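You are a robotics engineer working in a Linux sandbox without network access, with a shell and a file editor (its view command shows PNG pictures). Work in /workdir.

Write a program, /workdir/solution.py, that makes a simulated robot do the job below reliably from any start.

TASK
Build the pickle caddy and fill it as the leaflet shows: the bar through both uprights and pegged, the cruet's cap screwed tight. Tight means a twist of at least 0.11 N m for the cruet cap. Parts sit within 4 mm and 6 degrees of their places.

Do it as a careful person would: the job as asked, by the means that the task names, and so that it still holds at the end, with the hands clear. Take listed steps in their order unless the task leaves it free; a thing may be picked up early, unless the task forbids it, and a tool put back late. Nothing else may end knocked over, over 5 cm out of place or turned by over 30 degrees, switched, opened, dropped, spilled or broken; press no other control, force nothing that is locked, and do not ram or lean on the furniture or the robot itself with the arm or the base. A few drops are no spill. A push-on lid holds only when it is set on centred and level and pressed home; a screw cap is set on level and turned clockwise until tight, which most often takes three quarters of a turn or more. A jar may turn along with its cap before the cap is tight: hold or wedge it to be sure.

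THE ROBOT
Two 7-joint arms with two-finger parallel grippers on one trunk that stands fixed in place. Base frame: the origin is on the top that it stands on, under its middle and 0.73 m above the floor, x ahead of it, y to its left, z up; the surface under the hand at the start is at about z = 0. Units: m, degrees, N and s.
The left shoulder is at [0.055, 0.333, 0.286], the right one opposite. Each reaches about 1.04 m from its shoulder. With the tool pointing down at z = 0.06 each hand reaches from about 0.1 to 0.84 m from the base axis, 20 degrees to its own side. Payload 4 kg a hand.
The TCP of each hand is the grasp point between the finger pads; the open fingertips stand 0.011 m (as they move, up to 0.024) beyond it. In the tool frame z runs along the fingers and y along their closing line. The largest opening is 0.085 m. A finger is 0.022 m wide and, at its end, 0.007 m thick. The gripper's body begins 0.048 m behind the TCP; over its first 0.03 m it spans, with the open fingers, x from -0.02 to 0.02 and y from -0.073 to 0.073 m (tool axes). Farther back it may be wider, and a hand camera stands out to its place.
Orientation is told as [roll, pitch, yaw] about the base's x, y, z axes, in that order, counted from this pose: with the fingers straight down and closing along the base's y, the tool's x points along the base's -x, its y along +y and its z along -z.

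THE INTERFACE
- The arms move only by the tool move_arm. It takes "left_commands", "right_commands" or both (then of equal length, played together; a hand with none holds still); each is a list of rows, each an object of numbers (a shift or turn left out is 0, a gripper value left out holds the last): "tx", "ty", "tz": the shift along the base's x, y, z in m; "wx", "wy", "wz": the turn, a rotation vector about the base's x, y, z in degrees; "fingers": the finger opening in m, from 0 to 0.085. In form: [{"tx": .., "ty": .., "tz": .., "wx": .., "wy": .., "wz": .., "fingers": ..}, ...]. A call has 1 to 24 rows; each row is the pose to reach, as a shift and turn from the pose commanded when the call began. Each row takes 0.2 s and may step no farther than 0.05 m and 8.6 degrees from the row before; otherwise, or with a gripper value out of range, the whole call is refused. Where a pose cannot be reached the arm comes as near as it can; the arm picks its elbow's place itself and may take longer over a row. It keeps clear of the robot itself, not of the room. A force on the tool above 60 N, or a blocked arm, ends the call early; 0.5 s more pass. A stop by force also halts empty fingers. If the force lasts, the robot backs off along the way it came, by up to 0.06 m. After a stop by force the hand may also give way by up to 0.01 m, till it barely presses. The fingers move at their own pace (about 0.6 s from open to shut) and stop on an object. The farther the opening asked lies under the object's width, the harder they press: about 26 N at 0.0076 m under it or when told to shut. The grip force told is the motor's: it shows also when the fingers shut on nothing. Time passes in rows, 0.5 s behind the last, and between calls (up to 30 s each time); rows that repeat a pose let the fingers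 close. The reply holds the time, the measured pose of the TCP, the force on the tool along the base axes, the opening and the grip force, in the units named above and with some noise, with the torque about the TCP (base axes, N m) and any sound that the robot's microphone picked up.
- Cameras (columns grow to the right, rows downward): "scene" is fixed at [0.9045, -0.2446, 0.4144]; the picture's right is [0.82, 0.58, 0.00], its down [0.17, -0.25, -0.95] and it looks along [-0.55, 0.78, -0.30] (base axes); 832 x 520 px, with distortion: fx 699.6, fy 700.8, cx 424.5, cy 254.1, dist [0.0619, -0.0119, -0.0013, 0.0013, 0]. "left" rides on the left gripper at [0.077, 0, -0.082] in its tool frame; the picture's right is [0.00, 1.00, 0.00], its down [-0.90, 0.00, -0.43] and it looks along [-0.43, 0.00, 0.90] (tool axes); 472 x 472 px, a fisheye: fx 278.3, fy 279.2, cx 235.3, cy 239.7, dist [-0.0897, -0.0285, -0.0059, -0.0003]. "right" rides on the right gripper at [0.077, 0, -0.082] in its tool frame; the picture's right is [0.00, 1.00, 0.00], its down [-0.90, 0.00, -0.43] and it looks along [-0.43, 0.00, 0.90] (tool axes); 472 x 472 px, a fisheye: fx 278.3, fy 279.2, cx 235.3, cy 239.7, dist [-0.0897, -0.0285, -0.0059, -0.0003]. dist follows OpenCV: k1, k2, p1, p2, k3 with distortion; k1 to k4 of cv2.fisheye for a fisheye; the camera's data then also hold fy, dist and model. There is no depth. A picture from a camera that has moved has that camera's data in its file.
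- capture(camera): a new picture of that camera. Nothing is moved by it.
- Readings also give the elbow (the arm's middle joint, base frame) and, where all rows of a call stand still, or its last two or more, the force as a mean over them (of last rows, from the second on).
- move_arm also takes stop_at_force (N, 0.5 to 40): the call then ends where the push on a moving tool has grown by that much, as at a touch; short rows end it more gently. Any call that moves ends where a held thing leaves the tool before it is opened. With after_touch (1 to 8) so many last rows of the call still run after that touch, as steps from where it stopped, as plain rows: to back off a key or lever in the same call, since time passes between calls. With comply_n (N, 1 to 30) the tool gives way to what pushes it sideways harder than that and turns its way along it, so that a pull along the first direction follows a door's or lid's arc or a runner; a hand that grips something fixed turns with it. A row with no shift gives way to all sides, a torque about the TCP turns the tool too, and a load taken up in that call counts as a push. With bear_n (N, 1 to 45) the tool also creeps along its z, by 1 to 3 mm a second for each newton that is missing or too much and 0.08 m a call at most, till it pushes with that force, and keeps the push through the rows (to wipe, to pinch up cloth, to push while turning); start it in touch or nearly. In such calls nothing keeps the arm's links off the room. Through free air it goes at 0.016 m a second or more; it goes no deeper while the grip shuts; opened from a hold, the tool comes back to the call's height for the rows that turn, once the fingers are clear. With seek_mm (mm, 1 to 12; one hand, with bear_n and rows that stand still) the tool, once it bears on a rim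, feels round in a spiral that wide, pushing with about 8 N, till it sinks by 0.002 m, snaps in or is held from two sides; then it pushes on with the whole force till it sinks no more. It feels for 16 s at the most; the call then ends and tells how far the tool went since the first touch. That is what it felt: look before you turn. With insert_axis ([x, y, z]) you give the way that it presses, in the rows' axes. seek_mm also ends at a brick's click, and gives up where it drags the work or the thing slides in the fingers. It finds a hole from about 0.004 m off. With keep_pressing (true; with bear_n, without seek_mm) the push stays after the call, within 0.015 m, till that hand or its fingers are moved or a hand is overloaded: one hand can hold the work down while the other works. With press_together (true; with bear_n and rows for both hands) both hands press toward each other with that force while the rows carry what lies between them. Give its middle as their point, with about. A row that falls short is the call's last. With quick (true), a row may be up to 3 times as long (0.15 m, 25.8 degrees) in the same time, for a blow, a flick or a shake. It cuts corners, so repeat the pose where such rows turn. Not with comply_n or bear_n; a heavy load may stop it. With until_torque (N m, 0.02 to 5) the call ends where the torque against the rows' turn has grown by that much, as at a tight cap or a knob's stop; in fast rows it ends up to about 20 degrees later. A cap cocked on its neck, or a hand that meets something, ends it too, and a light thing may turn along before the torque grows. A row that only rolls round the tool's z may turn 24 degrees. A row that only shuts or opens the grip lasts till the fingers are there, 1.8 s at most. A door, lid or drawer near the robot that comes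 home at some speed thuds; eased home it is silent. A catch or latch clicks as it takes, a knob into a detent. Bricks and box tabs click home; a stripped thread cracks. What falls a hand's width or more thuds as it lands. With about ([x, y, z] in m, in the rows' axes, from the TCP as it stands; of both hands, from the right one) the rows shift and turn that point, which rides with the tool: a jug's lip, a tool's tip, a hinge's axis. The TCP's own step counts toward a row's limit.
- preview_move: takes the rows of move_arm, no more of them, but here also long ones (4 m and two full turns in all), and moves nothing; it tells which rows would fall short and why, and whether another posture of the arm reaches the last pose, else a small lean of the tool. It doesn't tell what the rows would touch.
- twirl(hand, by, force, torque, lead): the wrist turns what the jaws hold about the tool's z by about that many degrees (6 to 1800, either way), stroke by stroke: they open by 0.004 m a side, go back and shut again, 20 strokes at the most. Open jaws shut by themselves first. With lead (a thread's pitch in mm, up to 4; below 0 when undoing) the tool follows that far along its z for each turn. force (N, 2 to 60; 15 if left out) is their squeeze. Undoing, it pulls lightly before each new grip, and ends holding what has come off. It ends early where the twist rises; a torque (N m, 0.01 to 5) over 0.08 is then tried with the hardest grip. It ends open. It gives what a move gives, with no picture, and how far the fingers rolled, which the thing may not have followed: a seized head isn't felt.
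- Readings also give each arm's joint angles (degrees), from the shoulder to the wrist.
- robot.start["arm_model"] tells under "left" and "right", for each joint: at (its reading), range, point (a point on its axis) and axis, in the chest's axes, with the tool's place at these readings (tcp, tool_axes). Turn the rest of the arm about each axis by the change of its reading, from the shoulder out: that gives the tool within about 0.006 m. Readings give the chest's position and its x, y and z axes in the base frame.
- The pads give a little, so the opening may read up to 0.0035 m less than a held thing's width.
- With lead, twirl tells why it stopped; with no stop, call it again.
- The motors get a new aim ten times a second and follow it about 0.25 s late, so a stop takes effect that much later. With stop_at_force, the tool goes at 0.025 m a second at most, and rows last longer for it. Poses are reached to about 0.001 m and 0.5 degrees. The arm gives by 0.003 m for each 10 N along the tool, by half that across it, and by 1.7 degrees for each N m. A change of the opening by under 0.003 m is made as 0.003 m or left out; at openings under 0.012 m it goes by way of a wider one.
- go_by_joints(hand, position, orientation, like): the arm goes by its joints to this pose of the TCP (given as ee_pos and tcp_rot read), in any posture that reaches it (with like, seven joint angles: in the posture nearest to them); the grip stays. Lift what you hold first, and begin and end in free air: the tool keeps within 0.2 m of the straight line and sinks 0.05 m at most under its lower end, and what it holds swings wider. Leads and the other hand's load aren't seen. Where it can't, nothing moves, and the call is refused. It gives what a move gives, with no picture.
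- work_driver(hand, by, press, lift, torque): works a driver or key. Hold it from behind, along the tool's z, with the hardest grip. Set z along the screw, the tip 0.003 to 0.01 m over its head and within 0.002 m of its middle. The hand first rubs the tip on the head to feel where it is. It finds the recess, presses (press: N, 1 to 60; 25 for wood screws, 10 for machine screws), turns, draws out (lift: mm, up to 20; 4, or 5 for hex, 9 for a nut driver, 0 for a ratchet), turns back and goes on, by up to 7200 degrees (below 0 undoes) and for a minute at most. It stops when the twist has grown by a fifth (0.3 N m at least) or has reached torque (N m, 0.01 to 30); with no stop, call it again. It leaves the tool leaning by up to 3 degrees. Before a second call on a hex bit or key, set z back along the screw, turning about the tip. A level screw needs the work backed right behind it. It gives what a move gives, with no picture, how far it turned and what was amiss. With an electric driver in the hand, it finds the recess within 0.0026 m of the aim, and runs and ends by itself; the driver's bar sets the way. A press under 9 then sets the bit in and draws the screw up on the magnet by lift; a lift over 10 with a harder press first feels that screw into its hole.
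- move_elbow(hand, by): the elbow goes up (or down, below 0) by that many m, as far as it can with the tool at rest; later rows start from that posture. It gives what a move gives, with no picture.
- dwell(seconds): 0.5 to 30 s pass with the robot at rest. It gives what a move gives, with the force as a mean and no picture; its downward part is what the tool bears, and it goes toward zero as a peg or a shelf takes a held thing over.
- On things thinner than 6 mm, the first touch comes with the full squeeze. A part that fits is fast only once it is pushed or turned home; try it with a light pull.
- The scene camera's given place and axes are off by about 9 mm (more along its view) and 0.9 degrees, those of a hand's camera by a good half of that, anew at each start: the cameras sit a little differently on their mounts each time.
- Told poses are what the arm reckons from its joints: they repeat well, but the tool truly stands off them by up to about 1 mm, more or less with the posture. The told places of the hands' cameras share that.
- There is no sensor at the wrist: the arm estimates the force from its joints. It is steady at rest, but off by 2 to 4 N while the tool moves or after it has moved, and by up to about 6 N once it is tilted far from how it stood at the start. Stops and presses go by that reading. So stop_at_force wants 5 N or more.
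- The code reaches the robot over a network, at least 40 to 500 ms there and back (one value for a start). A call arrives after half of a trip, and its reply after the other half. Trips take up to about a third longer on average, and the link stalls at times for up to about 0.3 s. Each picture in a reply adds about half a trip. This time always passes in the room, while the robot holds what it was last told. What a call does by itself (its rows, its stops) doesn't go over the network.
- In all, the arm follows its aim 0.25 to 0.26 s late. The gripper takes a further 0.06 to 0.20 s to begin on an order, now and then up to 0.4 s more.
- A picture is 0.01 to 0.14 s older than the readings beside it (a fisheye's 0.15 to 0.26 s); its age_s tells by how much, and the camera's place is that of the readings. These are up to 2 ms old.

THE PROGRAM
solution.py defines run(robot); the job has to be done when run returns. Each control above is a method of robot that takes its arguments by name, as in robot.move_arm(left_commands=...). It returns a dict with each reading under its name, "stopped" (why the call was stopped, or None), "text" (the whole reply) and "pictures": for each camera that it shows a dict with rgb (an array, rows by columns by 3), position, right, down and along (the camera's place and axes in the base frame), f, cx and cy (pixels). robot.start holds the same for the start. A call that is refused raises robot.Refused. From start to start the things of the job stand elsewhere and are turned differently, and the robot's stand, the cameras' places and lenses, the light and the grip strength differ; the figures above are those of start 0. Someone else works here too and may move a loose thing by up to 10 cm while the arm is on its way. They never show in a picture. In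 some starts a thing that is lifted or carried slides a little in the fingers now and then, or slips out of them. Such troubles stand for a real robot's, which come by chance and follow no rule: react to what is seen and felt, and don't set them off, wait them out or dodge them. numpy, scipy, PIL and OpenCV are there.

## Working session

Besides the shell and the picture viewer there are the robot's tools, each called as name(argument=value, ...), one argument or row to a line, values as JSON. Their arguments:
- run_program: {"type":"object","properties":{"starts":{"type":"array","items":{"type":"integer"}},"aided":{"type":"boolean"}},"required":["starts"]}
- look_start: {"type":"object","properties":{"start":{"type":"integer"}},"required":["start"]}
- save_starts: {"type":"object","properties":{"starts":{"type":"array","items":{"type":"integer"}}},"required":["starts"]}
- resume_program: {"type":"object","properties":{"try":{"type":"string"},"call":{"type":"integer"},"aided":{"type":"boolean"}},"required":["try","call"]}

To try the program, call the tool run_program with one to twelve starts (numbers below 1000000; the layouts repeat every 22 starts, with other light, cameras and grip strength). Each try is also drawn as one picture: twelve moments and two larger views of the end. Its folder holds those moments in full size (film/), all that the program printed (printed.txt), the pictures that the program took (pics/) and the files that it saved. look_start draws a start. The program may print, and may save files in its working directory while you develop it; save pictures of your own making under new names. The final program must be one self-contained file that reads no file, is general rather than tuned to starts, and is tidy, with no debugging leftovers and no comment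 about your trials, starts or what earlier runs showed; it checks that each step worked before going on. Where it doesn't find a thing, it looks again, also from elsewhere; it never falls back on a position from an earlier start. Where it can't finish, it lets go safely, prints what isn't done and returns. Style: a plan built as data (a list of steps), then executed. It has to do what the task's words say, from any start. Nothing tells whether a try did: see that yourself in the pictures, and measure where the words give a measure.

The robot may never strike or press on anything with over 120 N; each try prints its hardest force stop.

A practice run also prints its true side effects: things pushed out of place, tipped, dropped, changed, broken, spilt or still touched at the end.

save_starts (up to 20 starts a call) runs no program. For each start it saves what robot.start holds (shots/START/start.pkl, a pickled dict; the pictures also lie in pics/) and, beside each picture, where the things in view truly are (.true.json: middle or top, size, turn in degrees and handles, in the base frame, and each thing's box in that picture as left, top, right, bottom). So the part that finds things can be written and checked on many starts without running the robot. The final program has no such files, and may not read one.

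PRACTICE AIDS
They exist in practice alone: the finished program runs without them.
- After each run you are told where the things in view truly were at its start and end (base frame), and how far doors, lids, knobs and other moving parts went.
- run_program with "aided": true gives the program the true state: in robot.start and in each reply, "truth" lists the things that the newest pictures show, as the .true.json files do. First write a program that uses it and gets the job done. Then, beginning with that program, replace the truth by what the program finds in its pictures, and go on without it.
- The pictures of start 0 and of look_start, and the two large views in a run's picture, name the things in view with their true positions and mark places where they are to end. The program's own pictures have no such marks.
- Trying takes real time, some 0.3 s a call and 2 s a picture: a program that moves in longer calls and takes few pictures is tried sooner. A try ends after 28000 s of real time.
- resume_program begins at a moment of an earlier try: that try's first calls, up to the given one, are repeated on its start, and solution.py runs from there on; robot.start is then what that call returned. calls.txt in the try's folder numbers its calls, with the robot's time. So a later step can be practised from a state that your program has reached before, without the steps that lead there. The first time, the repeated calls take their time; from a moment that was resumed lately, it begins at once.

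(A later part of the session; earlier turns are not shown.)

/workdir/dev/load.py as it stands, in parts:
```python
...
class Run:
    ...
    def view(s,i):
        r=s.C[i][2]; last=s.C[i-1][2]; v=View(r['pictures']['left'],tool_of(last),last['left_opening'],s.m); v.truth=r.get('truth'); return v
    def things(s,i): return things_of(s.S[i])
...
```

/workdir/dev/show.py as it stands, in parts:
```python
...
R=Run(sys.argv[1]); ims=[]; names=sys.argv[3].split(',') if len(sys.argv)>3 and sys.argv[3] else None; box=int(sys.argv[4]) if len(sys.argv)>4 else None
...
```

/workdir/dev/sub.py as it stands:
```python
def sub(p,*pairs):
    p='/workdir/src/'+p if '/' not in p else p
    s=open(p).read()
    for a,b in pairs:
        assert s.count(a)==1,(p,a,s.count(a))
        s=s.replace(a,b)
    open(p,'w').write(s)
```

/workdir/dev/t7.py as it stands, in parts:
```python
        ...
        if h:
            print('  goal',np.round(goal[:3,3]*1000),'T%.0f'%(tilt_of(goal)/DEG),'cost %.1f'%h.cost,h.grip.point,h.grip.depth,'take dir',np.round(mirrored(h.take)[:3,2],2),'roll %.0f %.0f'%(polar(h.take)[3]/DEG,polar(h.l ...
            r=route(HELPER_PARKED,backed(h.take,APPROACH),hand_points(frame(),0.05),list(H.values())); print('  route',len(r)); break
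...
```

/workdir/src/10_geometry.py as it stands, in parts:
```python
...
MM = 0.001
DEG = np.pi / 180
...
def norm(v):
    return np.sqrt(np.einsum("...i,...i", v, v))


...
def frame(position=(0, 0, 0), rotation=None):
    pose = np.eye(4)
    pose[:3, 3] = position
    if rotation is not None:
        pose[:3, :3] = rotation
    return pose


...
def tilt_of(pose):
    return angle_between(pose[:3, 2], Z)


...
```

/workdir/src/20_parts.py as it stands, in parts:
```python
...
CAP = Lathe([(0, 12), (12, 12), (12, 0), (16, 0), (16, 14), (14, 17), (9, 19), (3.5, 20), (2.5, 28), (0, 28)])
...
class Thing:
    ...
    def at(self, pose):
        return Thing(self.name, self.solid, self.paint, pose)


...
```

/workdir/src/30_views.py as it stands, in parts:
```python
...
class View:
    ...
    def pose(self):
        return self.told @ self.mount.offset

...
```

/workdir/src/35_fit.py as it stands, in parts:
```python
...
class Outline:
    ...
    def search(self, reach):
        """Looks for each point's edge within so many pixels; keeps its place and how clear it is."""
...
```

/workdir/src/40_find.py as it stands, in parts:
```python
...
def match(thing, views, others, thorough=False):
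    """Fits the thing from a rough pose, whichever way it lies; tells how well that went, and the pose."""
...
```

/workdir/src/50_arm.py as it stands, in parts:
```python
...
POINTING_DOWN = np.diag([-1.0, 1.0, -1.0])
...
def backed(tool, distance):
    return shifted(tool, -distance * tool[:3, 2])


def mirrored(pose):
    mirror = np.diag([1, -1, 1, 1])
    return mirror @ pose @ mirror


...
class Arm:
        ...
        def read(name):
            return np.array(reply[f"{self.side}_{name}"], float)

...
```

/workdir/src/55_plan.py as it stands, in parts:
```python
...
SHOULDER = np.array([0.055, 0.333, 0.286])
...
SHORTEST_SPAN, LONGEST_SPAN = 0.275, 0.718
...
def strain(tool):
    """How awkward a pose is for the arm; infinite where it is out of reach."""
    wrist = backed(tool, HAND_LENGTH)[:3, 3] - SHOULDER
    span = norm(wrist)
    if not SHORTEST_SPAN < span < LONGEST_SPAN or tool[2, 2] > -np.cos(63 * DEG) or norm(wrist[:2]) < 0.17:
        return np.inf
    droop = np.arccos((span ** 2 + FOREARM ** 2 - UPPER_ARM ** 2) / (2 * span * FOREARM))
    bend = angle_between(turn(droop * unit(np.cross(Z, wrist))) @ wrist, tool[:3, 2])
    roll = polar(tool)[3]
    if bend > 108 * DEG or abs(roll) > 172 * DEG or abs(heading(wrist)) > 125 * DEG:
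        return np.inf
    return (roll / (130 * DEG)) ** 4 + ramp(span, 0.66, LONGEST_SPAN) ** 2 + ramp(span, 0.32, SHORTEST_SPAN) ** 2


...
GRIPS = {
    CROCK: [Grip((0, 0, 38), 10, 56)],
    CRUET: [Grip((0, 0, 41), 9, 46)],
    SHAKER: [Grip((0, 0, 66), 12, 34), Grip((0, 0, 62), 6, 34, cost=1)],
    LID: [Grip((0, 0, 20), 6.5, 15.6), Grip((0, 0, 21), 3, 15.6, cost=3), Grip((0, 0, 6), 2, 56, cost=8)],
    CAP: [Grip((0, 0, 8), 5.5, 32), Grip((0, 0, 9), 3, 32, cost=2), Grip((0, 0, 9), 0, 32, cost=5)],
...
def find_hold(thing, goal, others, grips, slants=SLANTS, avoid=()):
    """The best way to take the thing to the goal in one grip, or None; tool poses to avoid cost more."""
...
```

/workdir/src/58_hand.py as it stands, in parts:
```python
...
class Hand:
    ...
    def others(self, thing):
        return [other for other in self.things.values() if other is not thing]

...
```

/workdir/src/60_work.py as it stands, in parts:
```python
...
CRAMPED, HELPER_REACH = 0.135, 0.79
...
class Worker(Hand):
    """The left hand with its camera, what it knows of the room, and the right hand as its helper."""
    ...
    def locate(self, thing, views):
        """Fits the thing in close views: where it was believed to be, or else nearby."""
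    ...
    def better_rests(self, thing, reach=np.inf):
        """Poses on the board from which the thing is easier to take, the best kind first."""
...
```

```bash
cd /workdir && cat src/40_find.py src/35_fit.py
```

```text
# ---------------------------------------------------------------- finding things

MAP_CELL = 3 * MM


def ground(points, others):
    """The height of what lies under the points: the table, the board or the base."""
    height = np.zeros(points.shape[:-1])
    for slab in (other for other in others if other.solid in (BOARD, BASE)):
        over = np.all(np.abs(local(slab.pose, points)[..., :2]) < slab.solid.high[:2], axis=-1)
        height[over] = np.maximum(height[over], slab.pose[2, 3] + slab.solid.high[2])
    return height


def settled(solid, rotations, spot, others):
    """For each rotation, the pose in which the solid touches the ground with its middle over the spot."""
    middle = solid.skin.mean(axis=0)
    points = np.einsum("kij,nj->kni", rotations, solid.skin - middle) + (spot[0], spot[1], 0)
    heights = (ground(points, others) - points[..., 2]).max(axis=1)
    return [frame((spot[0], spot[1], z) - rotation @ middle, rotation) for z, rotation in zip(heights, rotations)]


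def plain_rests(solid):
    """The poses in which a solid stands or lies on the board."""
    if solid in (BOARD, LEAFLET):
        return [frame(rotation=turn((solid is LEAFLET) * LEAFLET_SLOPE * Y))]
    rotations = [np.eye(3)]
    if solid in (CRUET, SHAKER, UPRIGHT, PEG):
        rotations.append(turn(90 * DEG * Y))
    return [shifted(pose, BOARD_TOP * Z) for pose in settled(solid, np.array(rotations), (0, 0), [])]


def round_rests(solid, spot, others):
    """The poses in which a round solid over that spot tips no further."""
    poses = []
    for yaw in spread(0, np.pi, 18 * DEG):
        rotations = Rotation.from_rotvec(np.radians(np.arange(0, 360, 6))[:, None] * level(yaw)).as_matrix()
        ring = settled(solid, rotations, spot, others)
        heights = np.array([carry(pose, solid.skin.mean(axis=0))[2] for pose in ring])
        lowest = np.min([np.roll(heights, k) for k in (-2, -1, 1, 2)], axis=0)
        poses += [pose for pose, stays in zip(ring, heights < lowest + 0.3 * MM) if stays]
    return poses


def telling_pixels(view, others):
    """The pixels that show neither the hand, nor a known part, nor the floor beyond the table."""
    mask = view.past_hand.copy()
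    for other in others:
        if other.solid is TABLE:
            mask *= 1 - view.paint("brown red") * (view.table_x > other.pose[0, 3] - 2 * MM)
        elif other.name in PARTS and other.solid is not BASE and (other.centre - view.eye) @ view.pose[:3, 2] > 50 * MM:
            cv2.fillConvexPoly(mask, view.hull(carry(other.pose, other.solid.skin)), 0)
    return mask


def paint_map(views, masks, paint, points):
    """How well each point suits the paint, as a mean over the views."""
    total, weight = 0.0, 2.0
    for view, mask in zip(views, masks):
        pixels = view.pixels(points)
        seen = view.shows(pixels) * sample(mask, pixels) / np.maximum(norm(points - view.eye), 0.3) ** 2
        total, weight = total + seen * sample(view.paint(paint), pixels), weight + seen
    return (total / weight).astype(np.float32)


def map_cells(area):
    xs, ys = np.meshgrid(*(np.arange(low, high, MAP_CELL) for low, high in area.T), indexing="ij")
    return np.stack([xs, ys, 0 * xs], axis=-1)


def table_edge(views, board):
    """The x at which the grey of the table ends in front of the board."""
    cells = map_cells(board.centre[:2] + np.array([[0.16, -0.36], [0.4, 0.36]]))
    grey = np.median(paint_map(views, [view.past_hand for view in views], "grey", cells), axis=1)
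    return cells[np.argmax(np.cumsum(grey - 0.5)), 0, 0]


def footprint_kernel(points):
    """Weights that reward paint just within the points' hull and punish it just outside."""
    half = int(norm(points).max() / MAP_CELL) + 7
    inside = np.zeros((2 * half + 1, 2 * half + 1), np.uint8)
    hull = cv2.convexHull(np.rint(16 * (points[:, ::-1] / MAP_CELL + half)).astype(np.int32))
    cv2.fillConvexPoly(inside, hull, 1, shift=4)
    brush = cv2.getStructuringElement(cv2.MORPH_ELLIPSE, (11, 11))
    outer, inner = cv2.dilate(inside, brush) - inside, inside - cv2.erode(inside, brush)
    return (inner / inner.sum() - 0.85 * outer / outer.sum()).astype(np.float32)


def guesses(thing, views, area, others, count):
    """Rough poses at which the paint seen from above suits the thing's footprint, best first."""
    cells, masks = map_cells(area), [telling_pixels(view, others) for view in views]
    solid, found = thing.solid, []
    for rest in plain_rests(solid):
        skin = carry(rest, solid.skin)
        low, high = (0, 12 * MM) if solid is LEAFLET else np.percentile(skin[:, 2], (50, 85))
        image = np.minimum(*(paint_map(views, masks, thing.paint, cells + height * Z) for height in (low, high)))
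        outline = skin[(skin[:, 2] > low - 15 * MM) & (skin[:, 2] < high + 15 * MM)]
        step = min(30 * DEG, 8 * MM / norm(outline[:, :2]).max())
        yaws = np.arange(-np.pi / 2, np.pi / 2, step)
        if solid.round and tilt_of(rest) < DEG:
            yaws = yaws[:1]
        elif solid is LEAFLET:
            yaws = yaws[np.abs(yaws) < 15 * DEG]
        scores = np.array([cv2.filter2D(image, -1, footprint_kernel((outline @ turn(yaw * Z).T)[:, :2]),
                                        borderType=cv2.BORDER_REPLICATE) for yaw in yaws])
        peaks = scores.max(axis=0)
        for other in (other for other in others if other.solid not in (TABLE, BOARD)):
            near = norm((cells - other.centre)[..., :2]) < other.solid.radius + 30 * MM
            peaks[near] *= other.distance(cells[near] + low * Z) > 0.7 * solid.high[:2].min()
        for _ in range(count):
            cell = np.unravel_index(peaks.argmax(), peaks.shape)
            found.append((peaks[cell], frame(cells[cell], turn(yaws[scores[:, cell[0], cell[1]].argmax()] * Z)) @ rest))
            peaks[norm(cells - cells[cell]) < min(solid.radius * 1.3, 60 * MM)] = 0
    found.sort(key=lambda guess: -guess[0])
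    return [pose for score, pose in found[:count] if score > max(0.06, 0.4 * found[0][0])]


def best_views(views, point, count=4):
    """The nearest views that show the point."""
    def shows(view):
        pixel = view.pixels(point[None])
        return view.shows(pixel)[0] and sample(view.past_hand, pixel)[0] > 0.5

    return sorted(filter(shows, views), key=lambda view: norm(view.eye - point))[:count]


def cover(thing, views):
    """How well the thing's silhouettes cover its paint and nothing else."""
    total, points = 0.0, carry(thing.pose, thing.solid.skin[::3])
    for view in views:
        hull = view.hull(points)
        left, top = np.maximum(hull.min(axis=0)[0], 0)
        right, bottom = hull.max(axis=0)[0] + 1
        paint = view.paint(thing.paint)[top:max(bottom, top), left:max(right, left)]
        if paint.size:
            mask = cv2.fillConvexPoly(np.zeros_like(paint), hull - (left, top), 1)
            total += np.sum(mask * (paint - 0.45)) * norm(thing.centre - view.eye) ** 2
    return total


def best_cover(thing, views):
    """The thing's pose, shifted over the ground to where it covers its paint best."""
    pose = thing.pose
    for step in np.array([8, 6, 4, 2.5, 1.5]) * MM:
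        nearby = [pose] + [shifted(pose, step * level(angle)) for angle in spread(0, 2 * np.pi, 61 * DEG)]
        pose = max(nearby, key=lambda pose: cover(thing.at(pose), views))
    return pose


def ways_to_lie(thing, views, others, thorough):
    """The poses near the thing's rough one that are worth a close fit."""
    solid, middle = thing.solid, thing.solid.skin.mean(axis=0)
    spot = carry(thing.pose, middle)
    if solid in (BOARD, LEAFLET):
        return [shifted(thing.pose, aside * MM * Y) for aside in ((0,) if solid is BOARD else range(-100, 101, 20))]
    if not solid.round:
        yaws = (0, 180) if solid is BASE or tilt_of(thing.pose) > DEG else (0, 60, 120) if solid is PEG else (0,)
        rotations = np.array([turn(yaw * DEG * Z) @ thing.pose[:3, :3] for yaw in yaws])
        if solid is BAR:
            rotations = np.array([turn(heading(thing.pose[:3, 0]) * Z) @ turn(roll * DEG * X) for roll in (0, 90)])
        poses = settled(solid, rotations, spot, [other for other in others if other.solid is BOARD])
        if solid in RACKS and tilt_of(thing.pose) > 45 * DEG:
            poses += [best_cover(thing.at(pose), views) for pose in settled(solid, rotations, spot, others)]
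        return poses
    spot = carry(best_cover(thing.at(frame((spot[0], spot[1], ground(spot[None], others)[0]))), views), middle)
    chosen = [frame((spot[0], spot[1], ground(spot[None], others)[0]))]
    rests = sorted(round_rests(solid, spot, others), key=lambda pose: -cover(thing.at(pose), views))
    count, fineness = (20, 0.4 * DEG) if thorough else (2, DEG)
    for low, high, apart in ((5, 45, 12), (45, 110, 50), (110, 181, 40))[:2 if solid in (CROCK, CRUET) else 3]:
        kind = []
        for pose in (pose for pose in rests if low < tilt_of(pose) / DEG < high):
            if len(kind) < count and all(angle_between(pose[:3, 2], other[:3, 2]) > apart * fineness for other in kind):
                kind.append(pose)
        chosen += kind + [pose @ frame(2 * middle, turn(np.pi * X)) for pose in kind if solid is SHAKER and low == 45]
    return chosen[:1] + [best_cover(thing.at(pose), views) for pose in chosen[1:]]


def at_rest(thing):
    """How far a thing that rests in about this pose may differ from it."""
    if thing.solid in (BASE, BOARD, LEAFLET, BAR):
        return Belief(thing.pose, (20, 20, 0.01), (0.01, 0.01, 10))
    if not thing.solid.round:
        plumb = turned(thing.pose, swing(thing.pose[:3, 2], Z), thing.centre)
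        return Belief(plumb if tilt_of(thing.pose) < 3 * DEG else thing.pose, (8, 8, 0.2), (0.4, 0.4, 15))
    if tilt_of(thing.pose) < DEG or (abs(tilt_of(thing.pose) - 90 * DEG) < DEG and thing.solid in (CRUET, SHAKER)):
        return Belief(thing.pose, (8, 8, 0.05), (0.02, 0.02, 15))
    return Belief(thing.pose, (8, 8, 1.5), (5, 5, 15))


def match(thing, views, others, thorough=False):
    """Fits the thing from a rough pose, whichever way it lies; tells how well that went, and the pose."""
    reaches = (9, 6, 4, 2.5, 2)
    if thing.solid not in (BASE, BOARD, LEAFLET):
        views, reaches = best_views(views, thing.centre), (6, 4, 2.5, 2)
    trials = [thing.at(pose) for pose in ways_to_lie(thing, views, others, thorough)]
    results = [(fit(trial, views, at_rest(trial), others, reaches) - 0.25 * wrong_marks(trial, views, others), trial.pose)
               for trial in trials]
    return max(results, key=lambda result: result[0] - 0.04 * (tilt_of(result[1]) > DEG) - 0.03 * tilt_of(result[1]))


def search(thing, views, others, area, count=3, thorough=False):
    """Fits of the thing in the area, as pairs of how well it fits and its pose, best first."""
    results = [match(thing.at(pose), views, others, thorough) for pose in guesses(thing, views, area, others, count)]
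    return sorted(results, key=lambda result: -result[0])


def missing(thing, view, others):
    """Whether the view shows none of the thing's paint where the thing should be in plain sight."""
    points = carry(thing.pose, thing.solid.skin[::max(1, len(thing.solid.skin) // 60)])
    points = points[view.shows(view.pixels(points)) & (norm(points - view.eye) < 0.45)]
    pixels = view.pixels(points[~view.hidden(points, view.hand + others, 3 * MM)])
    return len(pixels) > 35 and sample(view.paint(thing.paint), pixels).mean() < 0.1


# ---------------------------------------------------------------- fitting shapes to pictures

MOST_SWELL = 0.8


class Outline:
    """The edges of a thing that one view should show."""

    def __init__(self, view, thing, others=()):
        self.view, self.thing = view, thing
        eye = local(thing.pose, view.eye)
        pixel = norm(eye - thing.solid.middle) / view.focal[0]
        points, tangents = thing.solid.edges(eye, max(MM, 2 * pixel, thing.solid.radius / 70))
        for things, margin in (([], 0), ([thing], 0), (view.hand, 1.2 * MM), (others, 0.5 * MM + pixel)):
            placed = carry(thing.pose, points)
            keep = ~view.hidden(placed, things, margin) if things else view.shows(view.pixels(placed))
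            points, tangents = points[keep], tangents[keep]
        sight = unit(points - eye)
        across = np.cross(tangents, sight)
        keep = norm(across) > 0.25
        self.points, sight, across = points[keep], sight[keep], unit(across[keep])
        ahead, behind = (thing.solid.cuts(self.points + side * 1.5 * pixel * across, sight, -1, 1) for side in (1, -1))
        self.rim = ahead != behind
        self.outward = np.where((ahead & ~behind)[:, None], -across, across)
        self.swell = 0.0

    def __len__(self):
        return len(self.points)

    def search(self, reach):
        """Looks for each point's edge within so many pixels; keeps its place and how clear it is."""
        view, pose = self.view, self.thing.pose
        pixels = view.pixels(carry(pose, self.points))
        self.normals = unit(view.pixels(carry(pose, self.points + MM * self.outward)) - pixels)
        pixels = pixels + self.swell * self.rim[:, None] * self.normals
        steps = np.arange(-reach - 3, reach + 3.1, 0.5)
        lines = pixels[:, None] + steps[:, None] * self.normals[:, None]
        beside = self.normals[:, None, ::-1] * (0.8, -0.8)
        shades = (sample(view.shades, lines + beside) + sample(view.shades, lines - beside)) / 2
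        slope = norm(shades[:, 2:] - shades[:, :-2])
        strength = slope[:, 5:-5]
        peaks = (strength >= slope[:, 4:-6]) & (strength > slope[:, 6:-4])
        paint = sample(view.paint(self.thing.paint), lines)
        within, beyond = (paint[:, :-12] + paint[:, 2:-10]) / 2, (paint[:, 12:] + paint[:, 10:-2]) / 2
        suits = np.where(self.rim[:, None], within * (1 - 0.55 * beyond), 0.7 * np.maximum(within, beyond))
        clear = peaks * strength ** 2 / (strength ** 2 + 0.025 ** 2) * (0.2 + 0.8 * suits)
        favour = (0.6 + 0.4 * strength / (strength + 0.1)) * np.exp(-0.7 * (steps[6:-6] / reach) ** 2)
        rows, chosen = np.arange(len(self)), np.argmax(clear * favour, axis=1)
        a, b, c = (slope[rows, chosen + 5 + k] for k in (-1, 0, 1))
        self.offsets = steps[chosen + 6] + 0.25 * np.clip((c - a) / np.maximum(2 * b - a - c, 1e-9), -2, 2)
        self.found = pixels + self.offsets[:, None] * self.normals
        self.clear = clear[rows, chosen]

    def equations(self, spread_px):
        """Weighted misses, and how they change with the thing's pose, its rim's swell and the camera's mount."""
        view, camera = self.view, self.view.pose
        placed = carry(self.thing.pose, self.points)
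        seen = local(camera, placed)
        pixels = view.lens_pixels(seen)
        slopes = np.stack([np.sum((view.lens_pixels(seen + 1e-5 * axis) - pixels) * self.normals, axis=1) / 1e-5
                           for axis in (X, Y, Z)], axis=1)
        misses = np.sum((self.found - pixels) * self.normals, axis=1) - self.swell * self.rim
        weights = np.sqrt(self.clear / (1 + (misses / spread_px) ** 2) ** 2)
        outer = slopes @ camera[:3, :3].T
        changes = np.c_[outer, np.cross(placed - self.thing.centre, outer), self.rim, -slopes, -np.cross(seen, slopes)]
        return weights * misses, weights[:, None] * changes


@dataclass
class Belief:
    """How far a thing may lie from a pose: shifts (mm) of its middle or of a pivot, and turns (degrees)."""
    pose: np.ndarray
    shifts: tuple = (20, 20, 20)
    turns: tuple = (30, 30, 30)
    axes: np.ndarray = field(default_factory=lambda: np.eye(3))
    pivot: np.ndarray = None

    def equations(self, thing):
        pivot = carry(self.pose, thing.solid.middle) if self.pivot is None else self.pivot
        moved = carry(thing.pose, local(self.pose, pivot))
        misses = np.r_[pivot - moved, turn_vector(self.pose[:3, :3] @ thing.pose[:3, :3].T)]
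        changes = np.eye(6)
        changes[:3, 3:] = np.cross(np.eye(3), moved - thing.centre).T
        leeway = np.r_[np.multiply(self.shifts, MM), np.multiply(self.turns, DEG)]
        weights = np.kron(np.eye(2), self.axes.T) / leeway[:, None]
        return weights @ misses, weights @ changes


def fit(thing, views, belief=None, others=(), reaches=(6, 4, 2.5, 2), mount=None):
    """Moves the thing (and the mount, if given) till its edges lie on those in the views.

    Glare makes a bright thing look a little larger than it is, so its rim may swell or shrink.
    """
    belief, swell = belief or Belief(thing.pose), 0.0
    for number, reach in enumerate(reaches):
        if number == 0 or reaches[number - 1] > 2.6:
            outlines = [o for o in (Outline(view, thing, others) for view in views) if len(o) > 3]
        for outline in outlines:
            outline.swell = swell
            outline.search(reach)
        for _ in range(2):
            misses, changes = belief.equations(thing)
            equations = [(misses, np.c_[changes, np.zeros((6, 7))]), ([-swell * reach], reach * np.eye(13)[6:7])]
            equations += [outline.equations(0.45 * reach) for outline in outlines]
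            if mount is not None:
                leeway = np.repeat([5 * MM, DEG], 3)
                equations.append((-np.r_[mount.offset[:3, 3], turn_vector(mount.offset[:3, :3])] / leeway,
                                  np.eye(13)[7:] / leeway[:, None]))
            misses, changes = (np.concatenate(part) for part in zip(*equations))
            step = np.linalg.lstsq(changes[:, :7 if mount is None else 13], misses, rcond=None)[0]
            thing.pose = shifted(turned(thing.pose, turn(step[3:6]), thing.centre), step[:3])
            swell = float(np.clip(swell + step[6], -MOST_SWELL, MOST_SWELL))
            for outline in outlines:
                outline.swell = swell
            if mount is not None:
                mount.offset = mount.offset @ frame(step[7:10], turn(step[10:]))
    return agreement(outlines)


def best(results):
    """Of pairs of a score and a pose, the one that scores highest."""
    return max(results, key=lambda result: result[0])


def agreement(outlines):
    """The share of the outlines' points that lie on a fitting edge; inner edges count less."""
    met, total = 0.0, 8.0
    for outline in outlines:
        outline.search(2)
        weights = np.where(outline.rim, 1.0, 0.35)
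        met += np.sum(weights * np.minimum(outline.clear / 0.55, 1) * np.exp(-(outline.offsets / 1.1) ** 2))
        total += weights.sum()
    return met / total


def marks_facing(thing, eye):
    """The thing's marks that face the eye: where each is, its paint, and how squarely it faces."""
    marks = [(carry(thing.pose, np.multiply(point, MM)), thing.pose[:3, :3] @ facing, paint)
             for point, facing, paint in MARKS.get(thing.solid, ())]
    marks = [(point, paint, facing @ unit(eye - point)) for point, facing, paint in marks]
    return [mark for mark in marks if mark[2] > 0.3]


def wrong_marks(thing, views, others):
    """The share of the thing's marks in sight that do not show their paint."""
    wrong, total = 0.0, 0.1
    for view in views:
        for point, paint, squareness in marks_facing(thing, view.eye):
            pixel = view.pixels(point[None])
            if view.shows(pixel)[0] and not view.hidden(point[None], view.hand + others, MM)[0]:
                wrong += squareness ** 2 * (1 - sample(view.paint(paint), pixel)[0])
                total += squareness ** 2
    return wrong / total
```

```bash
cd /workdir/dev && cat show.py | head -50; cat load.py; python3 show.py 026_start15 252,255 "blue crock"; cat ../src/20_parts.py
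```

```text
"""show.py RUN CALL[,CALL..] [names] [box]: pictures with the believed outlines -> /tmp/a.png"""
from load import *
R=Run(sys.argv[1]); ims=[]; names=sys.argv[3].split(',') if len(sys.argv)>3 and sys.argv[3] else None; box=int(sys.argv[4]) if len(sys.argv)>4 else None
ids=[int(x) for x in sys.argv[2].split(',')]
for i in ids:
    i=min(R.caps,key=lambda c:abs(c-i)); v=R.view(i); T=R.after(i) if os.environ.get('AFTER') else R.things(i)
    ts=[T[n] for n in names if n in T] if names else [t for k,t in T.items() if k in PARTS]
    sc=max(1,round(470/box)) if box else (2 if len(ids)<2 else 1)
    ims.append(draw(v,ts,box=box,scale=sc))
while len(ims)>3 and len(ims)%3: ims.append(0*ims[0])
cv2.imwrite('/tmp/a.png',np.vstack([np.hstack(ims[k:k+3]) for k in range(0,len(ims),3)])[...,::-1])
import glob,pickle,sys,json,time,os
sys.path.insert(0,'/workdir/dev')
from v import sheet,grid
exec(''.join(open(f).read() for f in sorted(glob.glob('/workdir/src/[0-9]*.py'))))
def tool_of(r,side='left'):
    return frame(r[side+'_ee_pos'],Rotation.from_euler('xyz',r[side+'_tcp_rot'],degrees=True).as_matrix()@np.diag([-1.,1,-1]))
TN={'caddy base':'base','white pickle crock':'white crock','blue pickle crock':'blue crock','soy cruet':'cruet','chilli shaker':'shaker','caddy upright':'upright','locking peg':'peg','carrying bar':'bar','white crock lid':'white lid','blue crock lid':'blue lid','cruet cap':'cap','pickle caddy leaflet':'leaflet','black board':'board'}
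def truths(lists):
    T={}
    for L in lists:
        for t in L or []:
            if t['name'] in TN: T[(TN[t['name']],round(t['centre'][1],1) if TN[t['name']] in('upright','peg') else 0)]=t
    out={}
    for (n,_),t in sorted(T.items()):
        if n in('upright','peg'): n=n+(' 2' if n+' 1' in out else ' 1')
        out[n]=t
    return out
def true_thing(n,t):
    s,p=PARTS[n]; R=turn(Z*t['yaw']*DEG)
    return Thing(n,s,p,frame(np.array(t['centre'])-R@s.middle,R))
def survey_data(s):
    d=pickle.load(open(glob.glob(f'/workdir/runs/007_start{s}/log.pkl')[0],'rb')); m=Mount()
    V=[View(l['pic'],tool_of(l['read']),l['read']['left_opening'],m) for l in d['log']]
    return V,m,truths([d['start']['truth']]+[l['truth'] for l in d['log']])
SURV=[1,2,3,4,6,7,9,10,11,12,13,17]
def draw(v,things,box=None,scale=4,others=True,focus=None):
    im=cv2.resize(v.rgb,None,fx=scale,fy=scale,interpolation=cv2.INTER_CUBIC)
    for t in things:
        o=Outline(v,t,[x for x in things if x is not t] if others else [])
        if len(o):
            for p,r in zip(v.pixels(carry(t.pose,o.points)),o.rim): cv2.circle(im,tuple(np.rint((p+0.5)*scale-0.5).astype(int)),1,(0,255,0) if r else (0,255,255),-1)
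    if box:
        c=v.pixels(things[0].centre if focus is None else focus)*scale; h=box*scale//2
        im=cv2.copyMakeBorder(im,2*h,2*h,2*h,2*h,0); c=np.clip(c,-h,472*scale+h).astype(int)+2*h
        im=im[c[1]-h:c[1]+h,c[0]-h:c[0]+h]
    return im
def calls(run):
    f=open(sorted(glob.glob(f'/workdir/runs/{run}*/calls.pkl'))[0],'rb'); out=[]
    while True:
        try: out.append(pickle.load(f))
        except Exception: return out
def run_views(run,m=None,cam='left'):
    m=m or Mount(); V={}; last=None
    for i,(n,kw,r) in enumerate(calls(run)):
        if isinstance(r,str): continue
        if 'left_ee_pos' in r: last=r
        if n=='capture' and kw['camera']==cam:
            V[i]=View(r['pictures'][cam],tool_of(last,cam),last[cam+'_opening'],m); V[i].truth=r.get('truth')
    return V,m
def states(run):
    f=open(sorted(glob.glob(f'/workdir/runs/{run}*/states.pkl'))[0],'rb'); out={}
    while True:
        try: k,v=pickle.load(f); out[k]=v
        except EOFError: return out
def things_of(st):
    out={}
    for k,(n,p) in st['things'].items():
        so,pa=PARTS[n] if n in PARTS else ({'table':TABLE,'column':COLUMN,'board':BOARD,'leaflet':LEAFLET_STAND}.get(n) or RACKS[PARTS[k[8:]][0]],'black')
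        out[k]=Thing(n,so,pa,np.array(p))
    return out
class Run:
    def __init__(s,run):
        s.C=calls(run); s.S=states(run); s.m=Mount(); s.caps=[i for i,c in enumerate(s.C) if c[0]=='capture']; s.m.offset=s.S[s.caps[-1]]['mount']
    def view(s,i):
        r=s.C[i][2]; last=s.C[i-1][2]; v=View(r['pictures']['left'],tool_of(last),last['left_opening'],s.m); v.truth=r.get('truth'); return v
    def things(s,i): return things_of(s.S[i])
    def after(s,i): return things_of(s.S[s.caps[min(s.caps.index(i)+1,len(s.caps)-1)]])
    def truth(s,i,t):
        c=[x for x in s.C[i][2].get('truth') or [] if TN.get(x['name'])==t.name.rstrip(' 12')]
        return min(c,key=lambda x:norm(t.centre-x['centre'])) if c else None
# ---------------------------------------------------------------- the parts (sizes in mm)

BOARD_TOP = 12 * MM
WELLS = {"cruet": (-36, 36, 23.7, 6), "shaker": (36, 36, 17.7, 6),
         "white crock": (-36, -35, 28.7, 6), "blue crock": (36, -35, 28.7, 6)}
SLOT_X, PEG_X, WINDOW_Z = 88, 100, 124.5

BASE = Blocks([(-105, 105, -75, 75, 0, 24)],
              [(x - 5.3, x + 5.3, -18.3, 18.3, 6, 30) for x in (-SLOT_X, SLOT_X)], list(WELLS.values()))
UPRIGHT = Blocks([(-5, 5, -28, 28, 18, 146), (-5, 5, -18, 18, 0, 18)],
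                 [(-9, 9, -8.5, 8.5, WINDOW_Z - 8.5, WINDOW_Z + 8.5)])
PEG = Blocks([(-3.5, 3.5, -12, 12, 22, 52), (-3.5, 3.5, -3.5, 3.5, 0, 22)])
BAR = Blocks([(-122, 122, -8, 8, -8, 8), (-125, 125, -6.3, 6.3, -6.3, 6.3)],
             [(x - 4.1, x + 4.1, -4.1, 4.1, -12, 12) for x in (-PEG_X, PEG_X)])
CROCK = Lathe([(0, 0), (28, 0), (28, 52), (24.5, 52), (24.5, 30), (0, 30)])
LID = Lathe([(0, 0), (24.5, 0), (24.5, 6), (28, 7.3), (28, 8.5), (14, 12), (7.8, 12), (7.8, 22), (6.2, 26), (0, 26)])
CRUET = Lathe([(0, 0), (23, 0), (23, 50), (14, 60), (10.6, 60), (10.6, 74), (8, 74), (8, 73), (0, 73)])
CAP = Lathe([(0, 12), (12, 12), (12, 0), (16, 0), (16, 14), (14, 17), (9, 19), (3.5, 20), (2.5, 28), (0, 28)])
SHAKER = Lathe([(0, 0), (17, 0), (17, 49.5), (17.3, 49.5), (17.3, 52.5), (17, 52.5), (17, 78), (13, 78),
                (13, 80), (0, 80)])
TABLE = Blocks([(-3000, 0, -1500, 1500, -30, 0)], outlined=False)
BOARD = Blocks([(-150, 150, -360, 360, 0, 12)])
LEAFLET = Blocks([(-328, 0, -210, 210, -2, 0)])
LEAFLET_SLOPE = 54 * DEG
LEAFLET_STAND = Blocks([(-328, 0, -210, 210, -190, 0)])
COLUMN = Lathe([(0, 0), (50, 0), (50, 330), (0, 330)])
RACKS = {UPRIGHT: Blocks([(-11, 11, -24, 24, 0, 16)]), PEG: Blocks([(-9, 9, -9, 9, 0, 18)])}

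# Spots whose paint tells which way round a part lies: the point, the way it faces, and the paint.
MARKS = {SHAKER: [((x, y, z), facing, paint) for x, y in ((9, 0), (-9, 0), (0, 9), (0, -9), (0, 0))
                  for z, facing, paint in ((80, Z, "red"), (0, -Z, "yellow dark"))],
         BAR: [(x * X + 8 * facing, facing, paint) for x in (-PEG_X, PEG_X)
               for facing, paint in ((Z, "dark"), (-Z, "dark"), (Y, "teak"), (-Y, "teak"))]}


@dataclass(eq=False)
class Thing:
    """Something in the room, with the pose at which it is believed to be."""
    name: str
    solid: Solid
    paint: str = None
    pose: np.ndarray = None

    @property
    def centre(self):
        return carry(self.pose, self.solid.middle)

    def distance(self, points):
        return self.solid.distance(local(self.pose, points))

    def at(self, pose):
        return Thing(self.name, self.solid, self.paint, pose)


PARTS = {"base": (BASE, "wood"), "upright 1": (UPRIGHT, "wood"), "upright 2": (UPRIGHT, "wood"),
         "bar": (BAR, "teak"), "shaker": (SHAKER, "yellow red"), "cruet": (CRUET, "brown"),
         "blue crock": (CROCK, "blue red"), "blue lid": (LID, "blue"),
         "white crock": (CROCK, "cream white"), "white lid": (LID, "white"),
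         "peg 1": (PEG, "red"), "peg 2": (PEG, "red"), "cap": (CAP, "red")}


# ---------------------------------------------------------------- the hand (tool axes, mm)

CAMERA_PLACE = np.array([77, 0, -82]) * MM


def fingertip(opening):
    """How far the fingertips stand beyond the TCP."""
    return np.sqrt((57 * MM) ** 2 - (opening / 2 - 4.9 * MM) ** 2) - 32.3 * MM


def hand_boxes(opening):
    """The hand as boxes: first the two pads and the two fingers, then links, body, cameras and wrist."""
    half, tip = opening / 2 / MM, fingertip(opening) / MM
    knuckle_y, knuckle_z = np.interp(half, (0, 25, 42.5), (63, 69, 69)), np.interp(half, (0, 42.5), (-63, -92))
    one_side = [(-11, 11, half, half + 7, tip - 38, tip), (-11, 11, half + 7, half + 13, tip - 38, tip - 5),
                (-15, 15, half + 1, half + 20, tip - 45, tip - 36), (-15, 15, half + 1, half + 33, tip - 54, tip - 42)]
    for t in (0.17, 0.5, 0.83):
        z = tip - 50 + t * (knuckle_z - tip + 50)
        outer = half + 33 + min(1, t + 0.17) * (knuckle_y - half - 33)
        inner = max(0, half + 1 - (t + 0.17) * half * 1.1)
        one_side.append((-19, 19, inner, max(outer, half + 33), z - 9, z + 9))
    both = [b for x0, x1, y0, y1, z0, z1 in one_side for b in ((x0, x1, y0, y1, z0, z1), (x0, x1, -y1, -y0, z0, z1))]
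    return both + [(-17, 17, -30, 30, -100, -48), (-36, 36, -38, 38, -165, -98), (-56, -30, -20, 20, -122, -82),
                   (62, 98, -14, 14, -118, -82), (35, 76, -46, 46, -168, -130), (-44, 44, -44, 44, -250, -165),
                   (-60, 60, -60, 60, -370, -250)]
```

View /tmp/a.png

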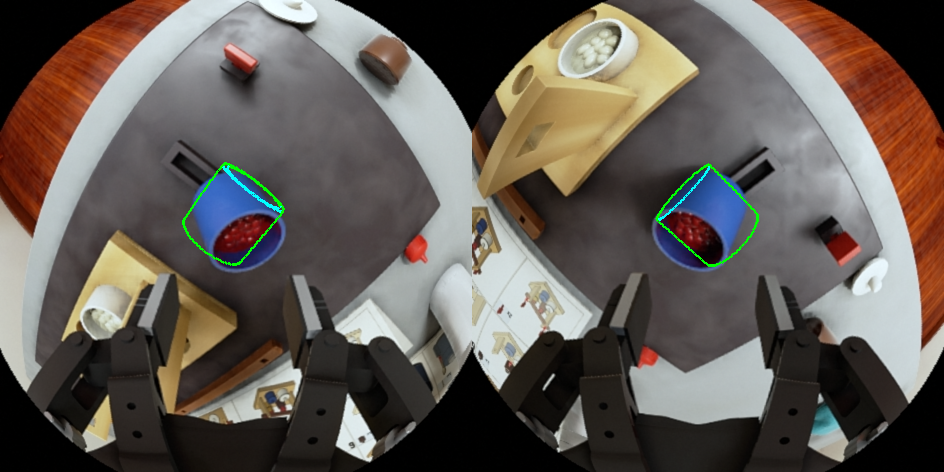

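```bash
cd /workdir/dev && export OMP_NUM_THREADS=1 OPENBLAS_NUM_THREADS=1 && cat > t10.py <<'EOF'
from load import *
import re
# distance of right hand axis from the left shoulder in all helper moves
for run in sorted(glob.glob('/workdir/runs/02[346]_start*')):
    rows=[]
    for l in open(run+'/log.txt'):
        m=re.match(r'\s+#(\d+) move R.*?\((-?[\d.]+) (-?[\d.]+) (-?[\d.]+)\) \((-?[\d.]+) (-?[\d.]+) (-?[\d.]+)\)(.*)',l)
        if m:
            p=np.array([float(x) for x in m.groups()[1:4]])*MM; e=[float(x) for x in m.groups()[4:7]]
            tool=frame(p,Rotation.from_euler('xyz',e,degrees=True).as_matrix()@POINTING_DOWN)
            ax=np.array([backed(tool,d)[:3,3] for d in np.arange(0.1,0.33,0.01)])
            d=norm(ax-SHOULDER); 
            if d.min()<0.19: rows.append(f"   #{m.group(1)} tcp{np.round(p*1e3)} wrist{np.round(backed(tool,.309)[:3,3]*1e3)} d{d.min()*1e3:.0f} dw{norm(backed(tool,.309)[:3,3]-SHOULDER)*1e3:.0f} yaw{e[2]:.0f} {'BODY' if 'body' in l else 'ARM' if 'other arm' in l else 'SHORT' if 'reach' in l else ''}")
    if rows: print(run); print('\n'.join(rows[:9]))
EOF
python3 t10.py; python3 show.py 026_start11 274,277 cap 200
```

```text
/workdir/runs/024_start11
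   #259 tcp[168. 336. 242.] wrist[181. 255. 539.] d130 dw293 yaw166 ARM
   #260 tcp[170. 335. 239.] wrist[181. 255. 537.] d131 dw292 yaw166 ARM
   #261 tcp[172. 328. 268.] wrist[183. 247. 566.] d147 dw320 yaw166 
   #262 tcp[172. 328. 280.] wrist[182. 247. 578.] d154 dw330 yaw166 
   #274 tcp[170. 335. 242.] wrist[180. 251. 539.] d131 dw294 yaw168 ARM
   #275 tcp[169. 335. 241.] wrist[181. 250. 538.] d131 dw294 yaw168 ARM
   #276 tcp[171. 326. 270.] wrist[182. 241. 567.] d148 dw322 yaw168 
   #277 tcp[171. 327. 280.] wrist[182. 242. 577.] d153 dw330 yaw168 
   #289 tcp[169. 334. 242.] wrist[179. 248. 539.] d131 dw294 yaw168 ARM
/workdir/runs/024_start12
   #260 tcp[177. 330.  78.] wrist[281. 279. 365.] d188 dw246 yaw-119 
   #261 tcp[173. 330.  72.] wrist[277. 276. 357.] d187 dw240 yaw-119 
   #262 tcp[161. 336.  33.] wrist[264. 284. 320.] d188 dw217 yaw-119 
   #263 tcp[161. 336.  34.] wrist[264. 284. 320.] d188 dw218 yaw-119 
   #264 tcp[162. 336.  57.] wrist[264. 284. 343.] d180 dw223 yaw-119 
/workdir/runs/024_start18
   #272 tcp[170. 341.  85.] wrist[220. 266. 380.] d152 dw202 yaw166 
   #273 tcp[168. 343.  76.] wrist[218. 267. 372.] d151 dw195 yaw166 
   #274 tcp[162. 353.  38.] wrist[214. 279. 334.] d152 dw174 yaw166 
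   #275 tcp[162. 352.  37.] wrist[214. 278. 333.] d153 dw175 yaw166 
   #276 tcp[163. 352.  62.] wrist[214. 278. 357.] d148 dw183 yaw166 
   #277 tcp[162. 352. 193.] wrist[214. 278. 489.] d124 dw264 yaw166 ARM
   #278 tcp[162. 352. 193.] wrist[214. 278. 488.] d124 dw263 yaw166 ARM
   #279 tcp[162. 352. 193.] wrist[214. 278. 488.] d124 dw263 yaw166 ARM
   #280 tcp[162. 352. 193.] wrist[214. 278. 488.] d124 dw263 yaw166 ARM
/workdir/runs/024_start3
   #280 tcp[173. 343.  82.] wrist[226. 340. 387.] d151 dw199 yaw176 
   #281 tcp[166. 351.  79.] wrist[219. 345. 383.] d146 dw191 yaw174 
   #282 tcp[163. 352.  68.] wrist[216. 347. 372.] d145 dw183 yaw174 
   #283 tcp[157. 353.  37.] wrist[211. 347. 341.] d145 dw166 yaw174 BODY
   #284 tcp[158. 353.  39.] wrist[211. 347. 343.] d144 dw166 yaw174 
   #285 tcp[157. 353.  37.] wrist[211. 347. 341.] d145 dw166 yaw174 
   #286 tcp[163. 352.  66.] wrist[216. 345. 370.] d145 dw182 yaw174 
   #287 tcp[162. 351. 232.] wrist[215. 344. 536.] d133 dw297 yaw174 SHORT
   #299 tcp[172. 344.  81.] wrist[223. 339. 385.] d150 dw196 yaw174 
/workdir/runs/024_start7
   #269 tcp[164. 296.  77.] wrist[217. 289. 382.] d149 dw193 yaw173 
   #270 tcp[163. 297.  70.] wrist[217. 289. 374.] d150 dw189 yaw173 
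   #271 tcp[155. 297.  29.] wrist[208. 292. 333.] d148 dw165 yaw173 
   #272 tcp[156. 298.  29.] wrist[208. 291. 333.] d148 dw165 yaw172 
   #273 tcp[156. 298.  53.] wrist[208. 291. 357.] d144 dw174 yaw172 
   #274 tcp[156. 298. 154.] wrist[208. 293. 459.] d127 dw234 yaw172 ARM
   #275 tcp[156. 298. 159.] wrist[208. 292. 464.] d126 dw238 yaw172 ARM
   #276 tcp[156. 298. 159.] wrist[208. 292. 464.] d126 dw238 yaw172 ARM
   #277 tcp[156. 298. 160.] wrist[208. 292. 464.] d126 dw238 yaw172 ARM
/workdir/runs/026_start11
   #280 tcp[169. 333.  87.] wrist[175. 241. 382.] d132 dw179 yaw165 
   #282 tcp[168. 337.  76.] wrist[175. 247. 372.] d131 dw171 yaw164 
   #283 tcp[168. 337.  75.] wrist[175. 247. 371.] d131 dw170 yaw164 BODY
   #284 tcp[168. 329. 104.] wrist[174. 239. 400.] d129 dw190 yaw164 
   #285 tcp[168. 329. 140.] wrist[175. 239. 436.] d125 dw214 yaw164 ARM
   #297 tcp[169. 335.  87.] wrist[175. 254. 385.] d128 dw175 yaw168 
   #299 tcp[168. 338.  77.] wrist[177. 254. 374.] d130 dw170 yaw169 
   #300 tcp[168. 339.  73.] wrist[176. 256. 371.] d129 dw167 yaw168 BODY
   #301 tcp[169. 332. 103.] wrist[177. 248. 400.] d129 dw187 yaw169 
/workdir/runs/026_start20
   #270 tcp[184. 367.  53.] wrist[267. 303. 344.] d188 dw222 yaw-38 
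/workdir/runs/026_start7
   #259 tcp[164. 298.  79.] wrist[216. 304. 383.] d146 dw190 yaw-175 
   #261 tcp[162. 298.  68.] wrist[216. 301. 372.] d148 dw186 yaw-175 
   #262 tcp[155. 299.  30.] wrist[208. 304. 334.] d146 dw163 yaw-175 
   #263 tcp[156. 299.  30.] wrist[209. 304. 335.] d146 dw164 yaw-175 
   #264 tcp[156. 299.  54.] wrist[209. 304. 358.] d143 dw172 yaw-175 
```

View /tmp/a.png

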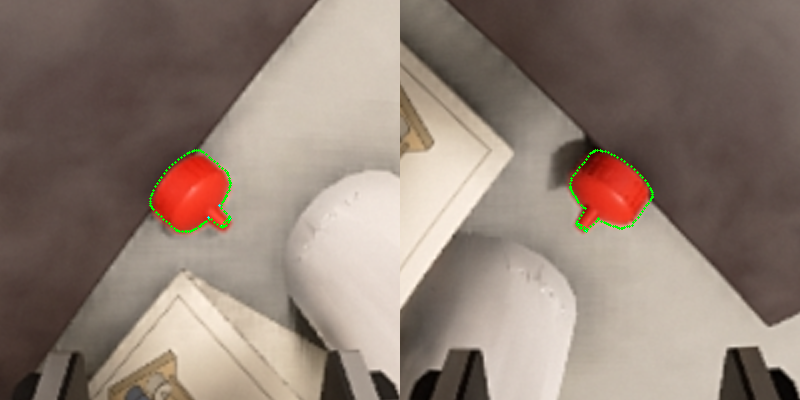

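```bash
cd /workdir/dev && export OMP_NUM_THREADS=1 OPENBLAS_NUM_THREADS=1 && python3 - <<'EOF'
from sub import sub
sub('55_plan.py',
('''    if not SHORTEST_SPAN < span < LONGEST_SPAN or tool[2, 2] > -np.cos(63 * DEG) or norm(wrist[:2]) < 0.17:
        return np.inf
''','''    off_columns = min(norm(wrist[:2]), norm(wrist[:2] + (0, 2 * SHOULDER[1])))
    if not SHORTEST_SPAN < span < LONGEST_SPAN or tool[2, 2] > -np.cos(63 * DEG) or off_columns < 0.17:
        return np.inf
'''))
EOF
cat > t11.py <<'EOF'
from load import *
import re
class Fake: 
    pass
for run in sys.argv[1:]:
    R=Run(run); log=open(glob.glob(f'/workdir/runs/{run}/log.txt')[0]).read()
    k=log.index('SET_RIGHT cap'); call=int(re.search(r'#(\d+)',log[k:]).group(1))
    i=min(c for c in R.caps if c>call); i0=max(c for c in R.caps if c<call)
    T=R.things(i0); m=re.findall(r'LOCATE.* cap \((.*?)\) T([\d.]+)',log[:k])[-1]
    cap=T['cap']; V=[R.view(c) for c in R.caps if c<call][-2:]
    w=Worker.__new__(Worker); w.things=T; w.failed_takes=[]; w.seats={}; w.load=None
    w.locate(cap,V)
    print(run,m,np.round(cap.centre*1e3),round(tilt_of(cap.pose)/DEG),'axis',np.round(cap.pose[:3,2],2))
    H={n:o.at(mirrored(o.pose)) for n,o in T.items()}; twin=H['cap']; others=[o for o in H.values() if o is not twin]
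    t0=time.time()
    for n,goal in enumerate(w.better_rests(cap,HELPER_REACH)):
        hold=find_hold(twin,mirrored(goal),others,GRIPS[CAP])
        if hold:
            t=mirrored(hold.take); print('  helper',n,'cost %.1f'%hold.cost,hold.grip.point,hold.grip.depth,'tcp',np.round(t[:3,3]*1e3),'wrist',np.round(backed(t,.309)[:3,3]*1e3),'goal tilt',round(tilt_of(goal)/DEG),'%.1fs'%(time.time()-t0)); break
    else: print('  helper none','%.1fs'%(time.time()-t0))
    for n,goal in enumerate(w.better_rests(cap)):
        hold=find_hold(cap,goal,w.others(cap),GRIPS[CAP])
        if hold:
            t=hold.take; print('  left',n,'cost %.1f'%hold.cost,hold.grip.point,hold.grip.depth,'tcp',np.round(t[:3,3]*1e3),'wrist',np.round(backed(t,.309)[:3,3]*1e3),'goal tilt',round(tilt_of(goal)/DEG)); break
    else: print('  left none')
EOF
python3 t11.py 026_start11 024_start11 026_start7 024_start3 024_start12 024_start18 026_start20
```

```text
026_start11 ('163.8 355.1 19.9', '41.6') [164. 355.  20.] 42 axis [-0.66 -0.02  0.75]
  helper 4 cost 22.0 (0, 0, 9) 3 tcp [172. 348.  35.] wrist [239. 243. 318.] goal tilt 25 4.9s
  left 6 cost 21.4 (0, 0, 9) 0 tcp [178. 363.  36.] wrist [317. 471. 290.] goal tilt 25
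024_start11 ('163.6 355.0 19.7', '41.0') [164. 355.  20.] 41 axis [-0.66 -0.01  0.75]
  helper 4 cost 22.2 (0, 0, 9) 3 tcp [172. 349.  35.] wrist [245. 254. 320.] goal tilt 25 5.3s
  left 6 cost 22.3 (0, 0, 9) 0 tcp [178. 364.  35.] wrist [316. 483. 285.] goal tilt 25
026_start7 ('152.2 298.0 14.0', '0.0') [152. 298.  14.] 0 axis [-0.  0.  1.]
  helper 0 cost 12.7 (0, 0, 9) 3 tcp [159. 299.  28.] wrist [265. 307. 319.] goal tilt 0 3.1s
  left none
024_start3 ('152.9 352.9 14.0', '0.0') [153. 353.  14.] 0 axis [-0.  0.  1.]
  helper 0 cost 13.1 (0, 0, 9) 3 tcp [160. 352.  28.] wrist [265. 341. 319.] goal tilt 0 2.2s
  left 0 cost 15.9 (0, 0, 9) 0 tcp [165. 355.  29.] wrist [327. 380. 291.] goal tilt 0
024_start12 ('154.8 344.2 12.7', '131.8') [155. 344.  13.] 132 axis [ 0.1   0.74 -0.67]
  helper 22 cost 26.7 (0, 0, 8) 5.5 tcp [160. 337.  34.] wrist [264. 285. 320.] goal tilt 90 13.0s
  left 25 cost 25.2 (0, 0, 9) 3 tcp [161. 353.  31.] wrist [269. 539. 253.] goal tilt 38
024_start18 ('155.4 357.9 19.2', '33.7') [155. 358.  19.] 34 axis [-0.55 -0.01  0.83]
  helper 0 cost 18.4 (0, 0, 9) 0 tcp [160. 348.  37.] wrist [190. 223. 317.] goal tilt 0 1.1s
  left 5 cost 20.2 (0, 0, 9) 3 tcp [171. 356.  31.] wrist [362. 332. 273.] goal tilt 25
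026_start20 ('177.7 371.7 14.0', '0.0') [178. 372.  14.] 0 axis [-0.  0.  1.]
  helper 0 cost 9.7 (0, 0, 9) 3 tcp [183. 367.  28.] wrist [267. 303. 319.] goal tilt 0 1.5s
  left 0 cost 12.5 (0, 0, 9) 0 tcp [189. 376.  29.] wrist [341. 439. 291.] goal tilt 0
```

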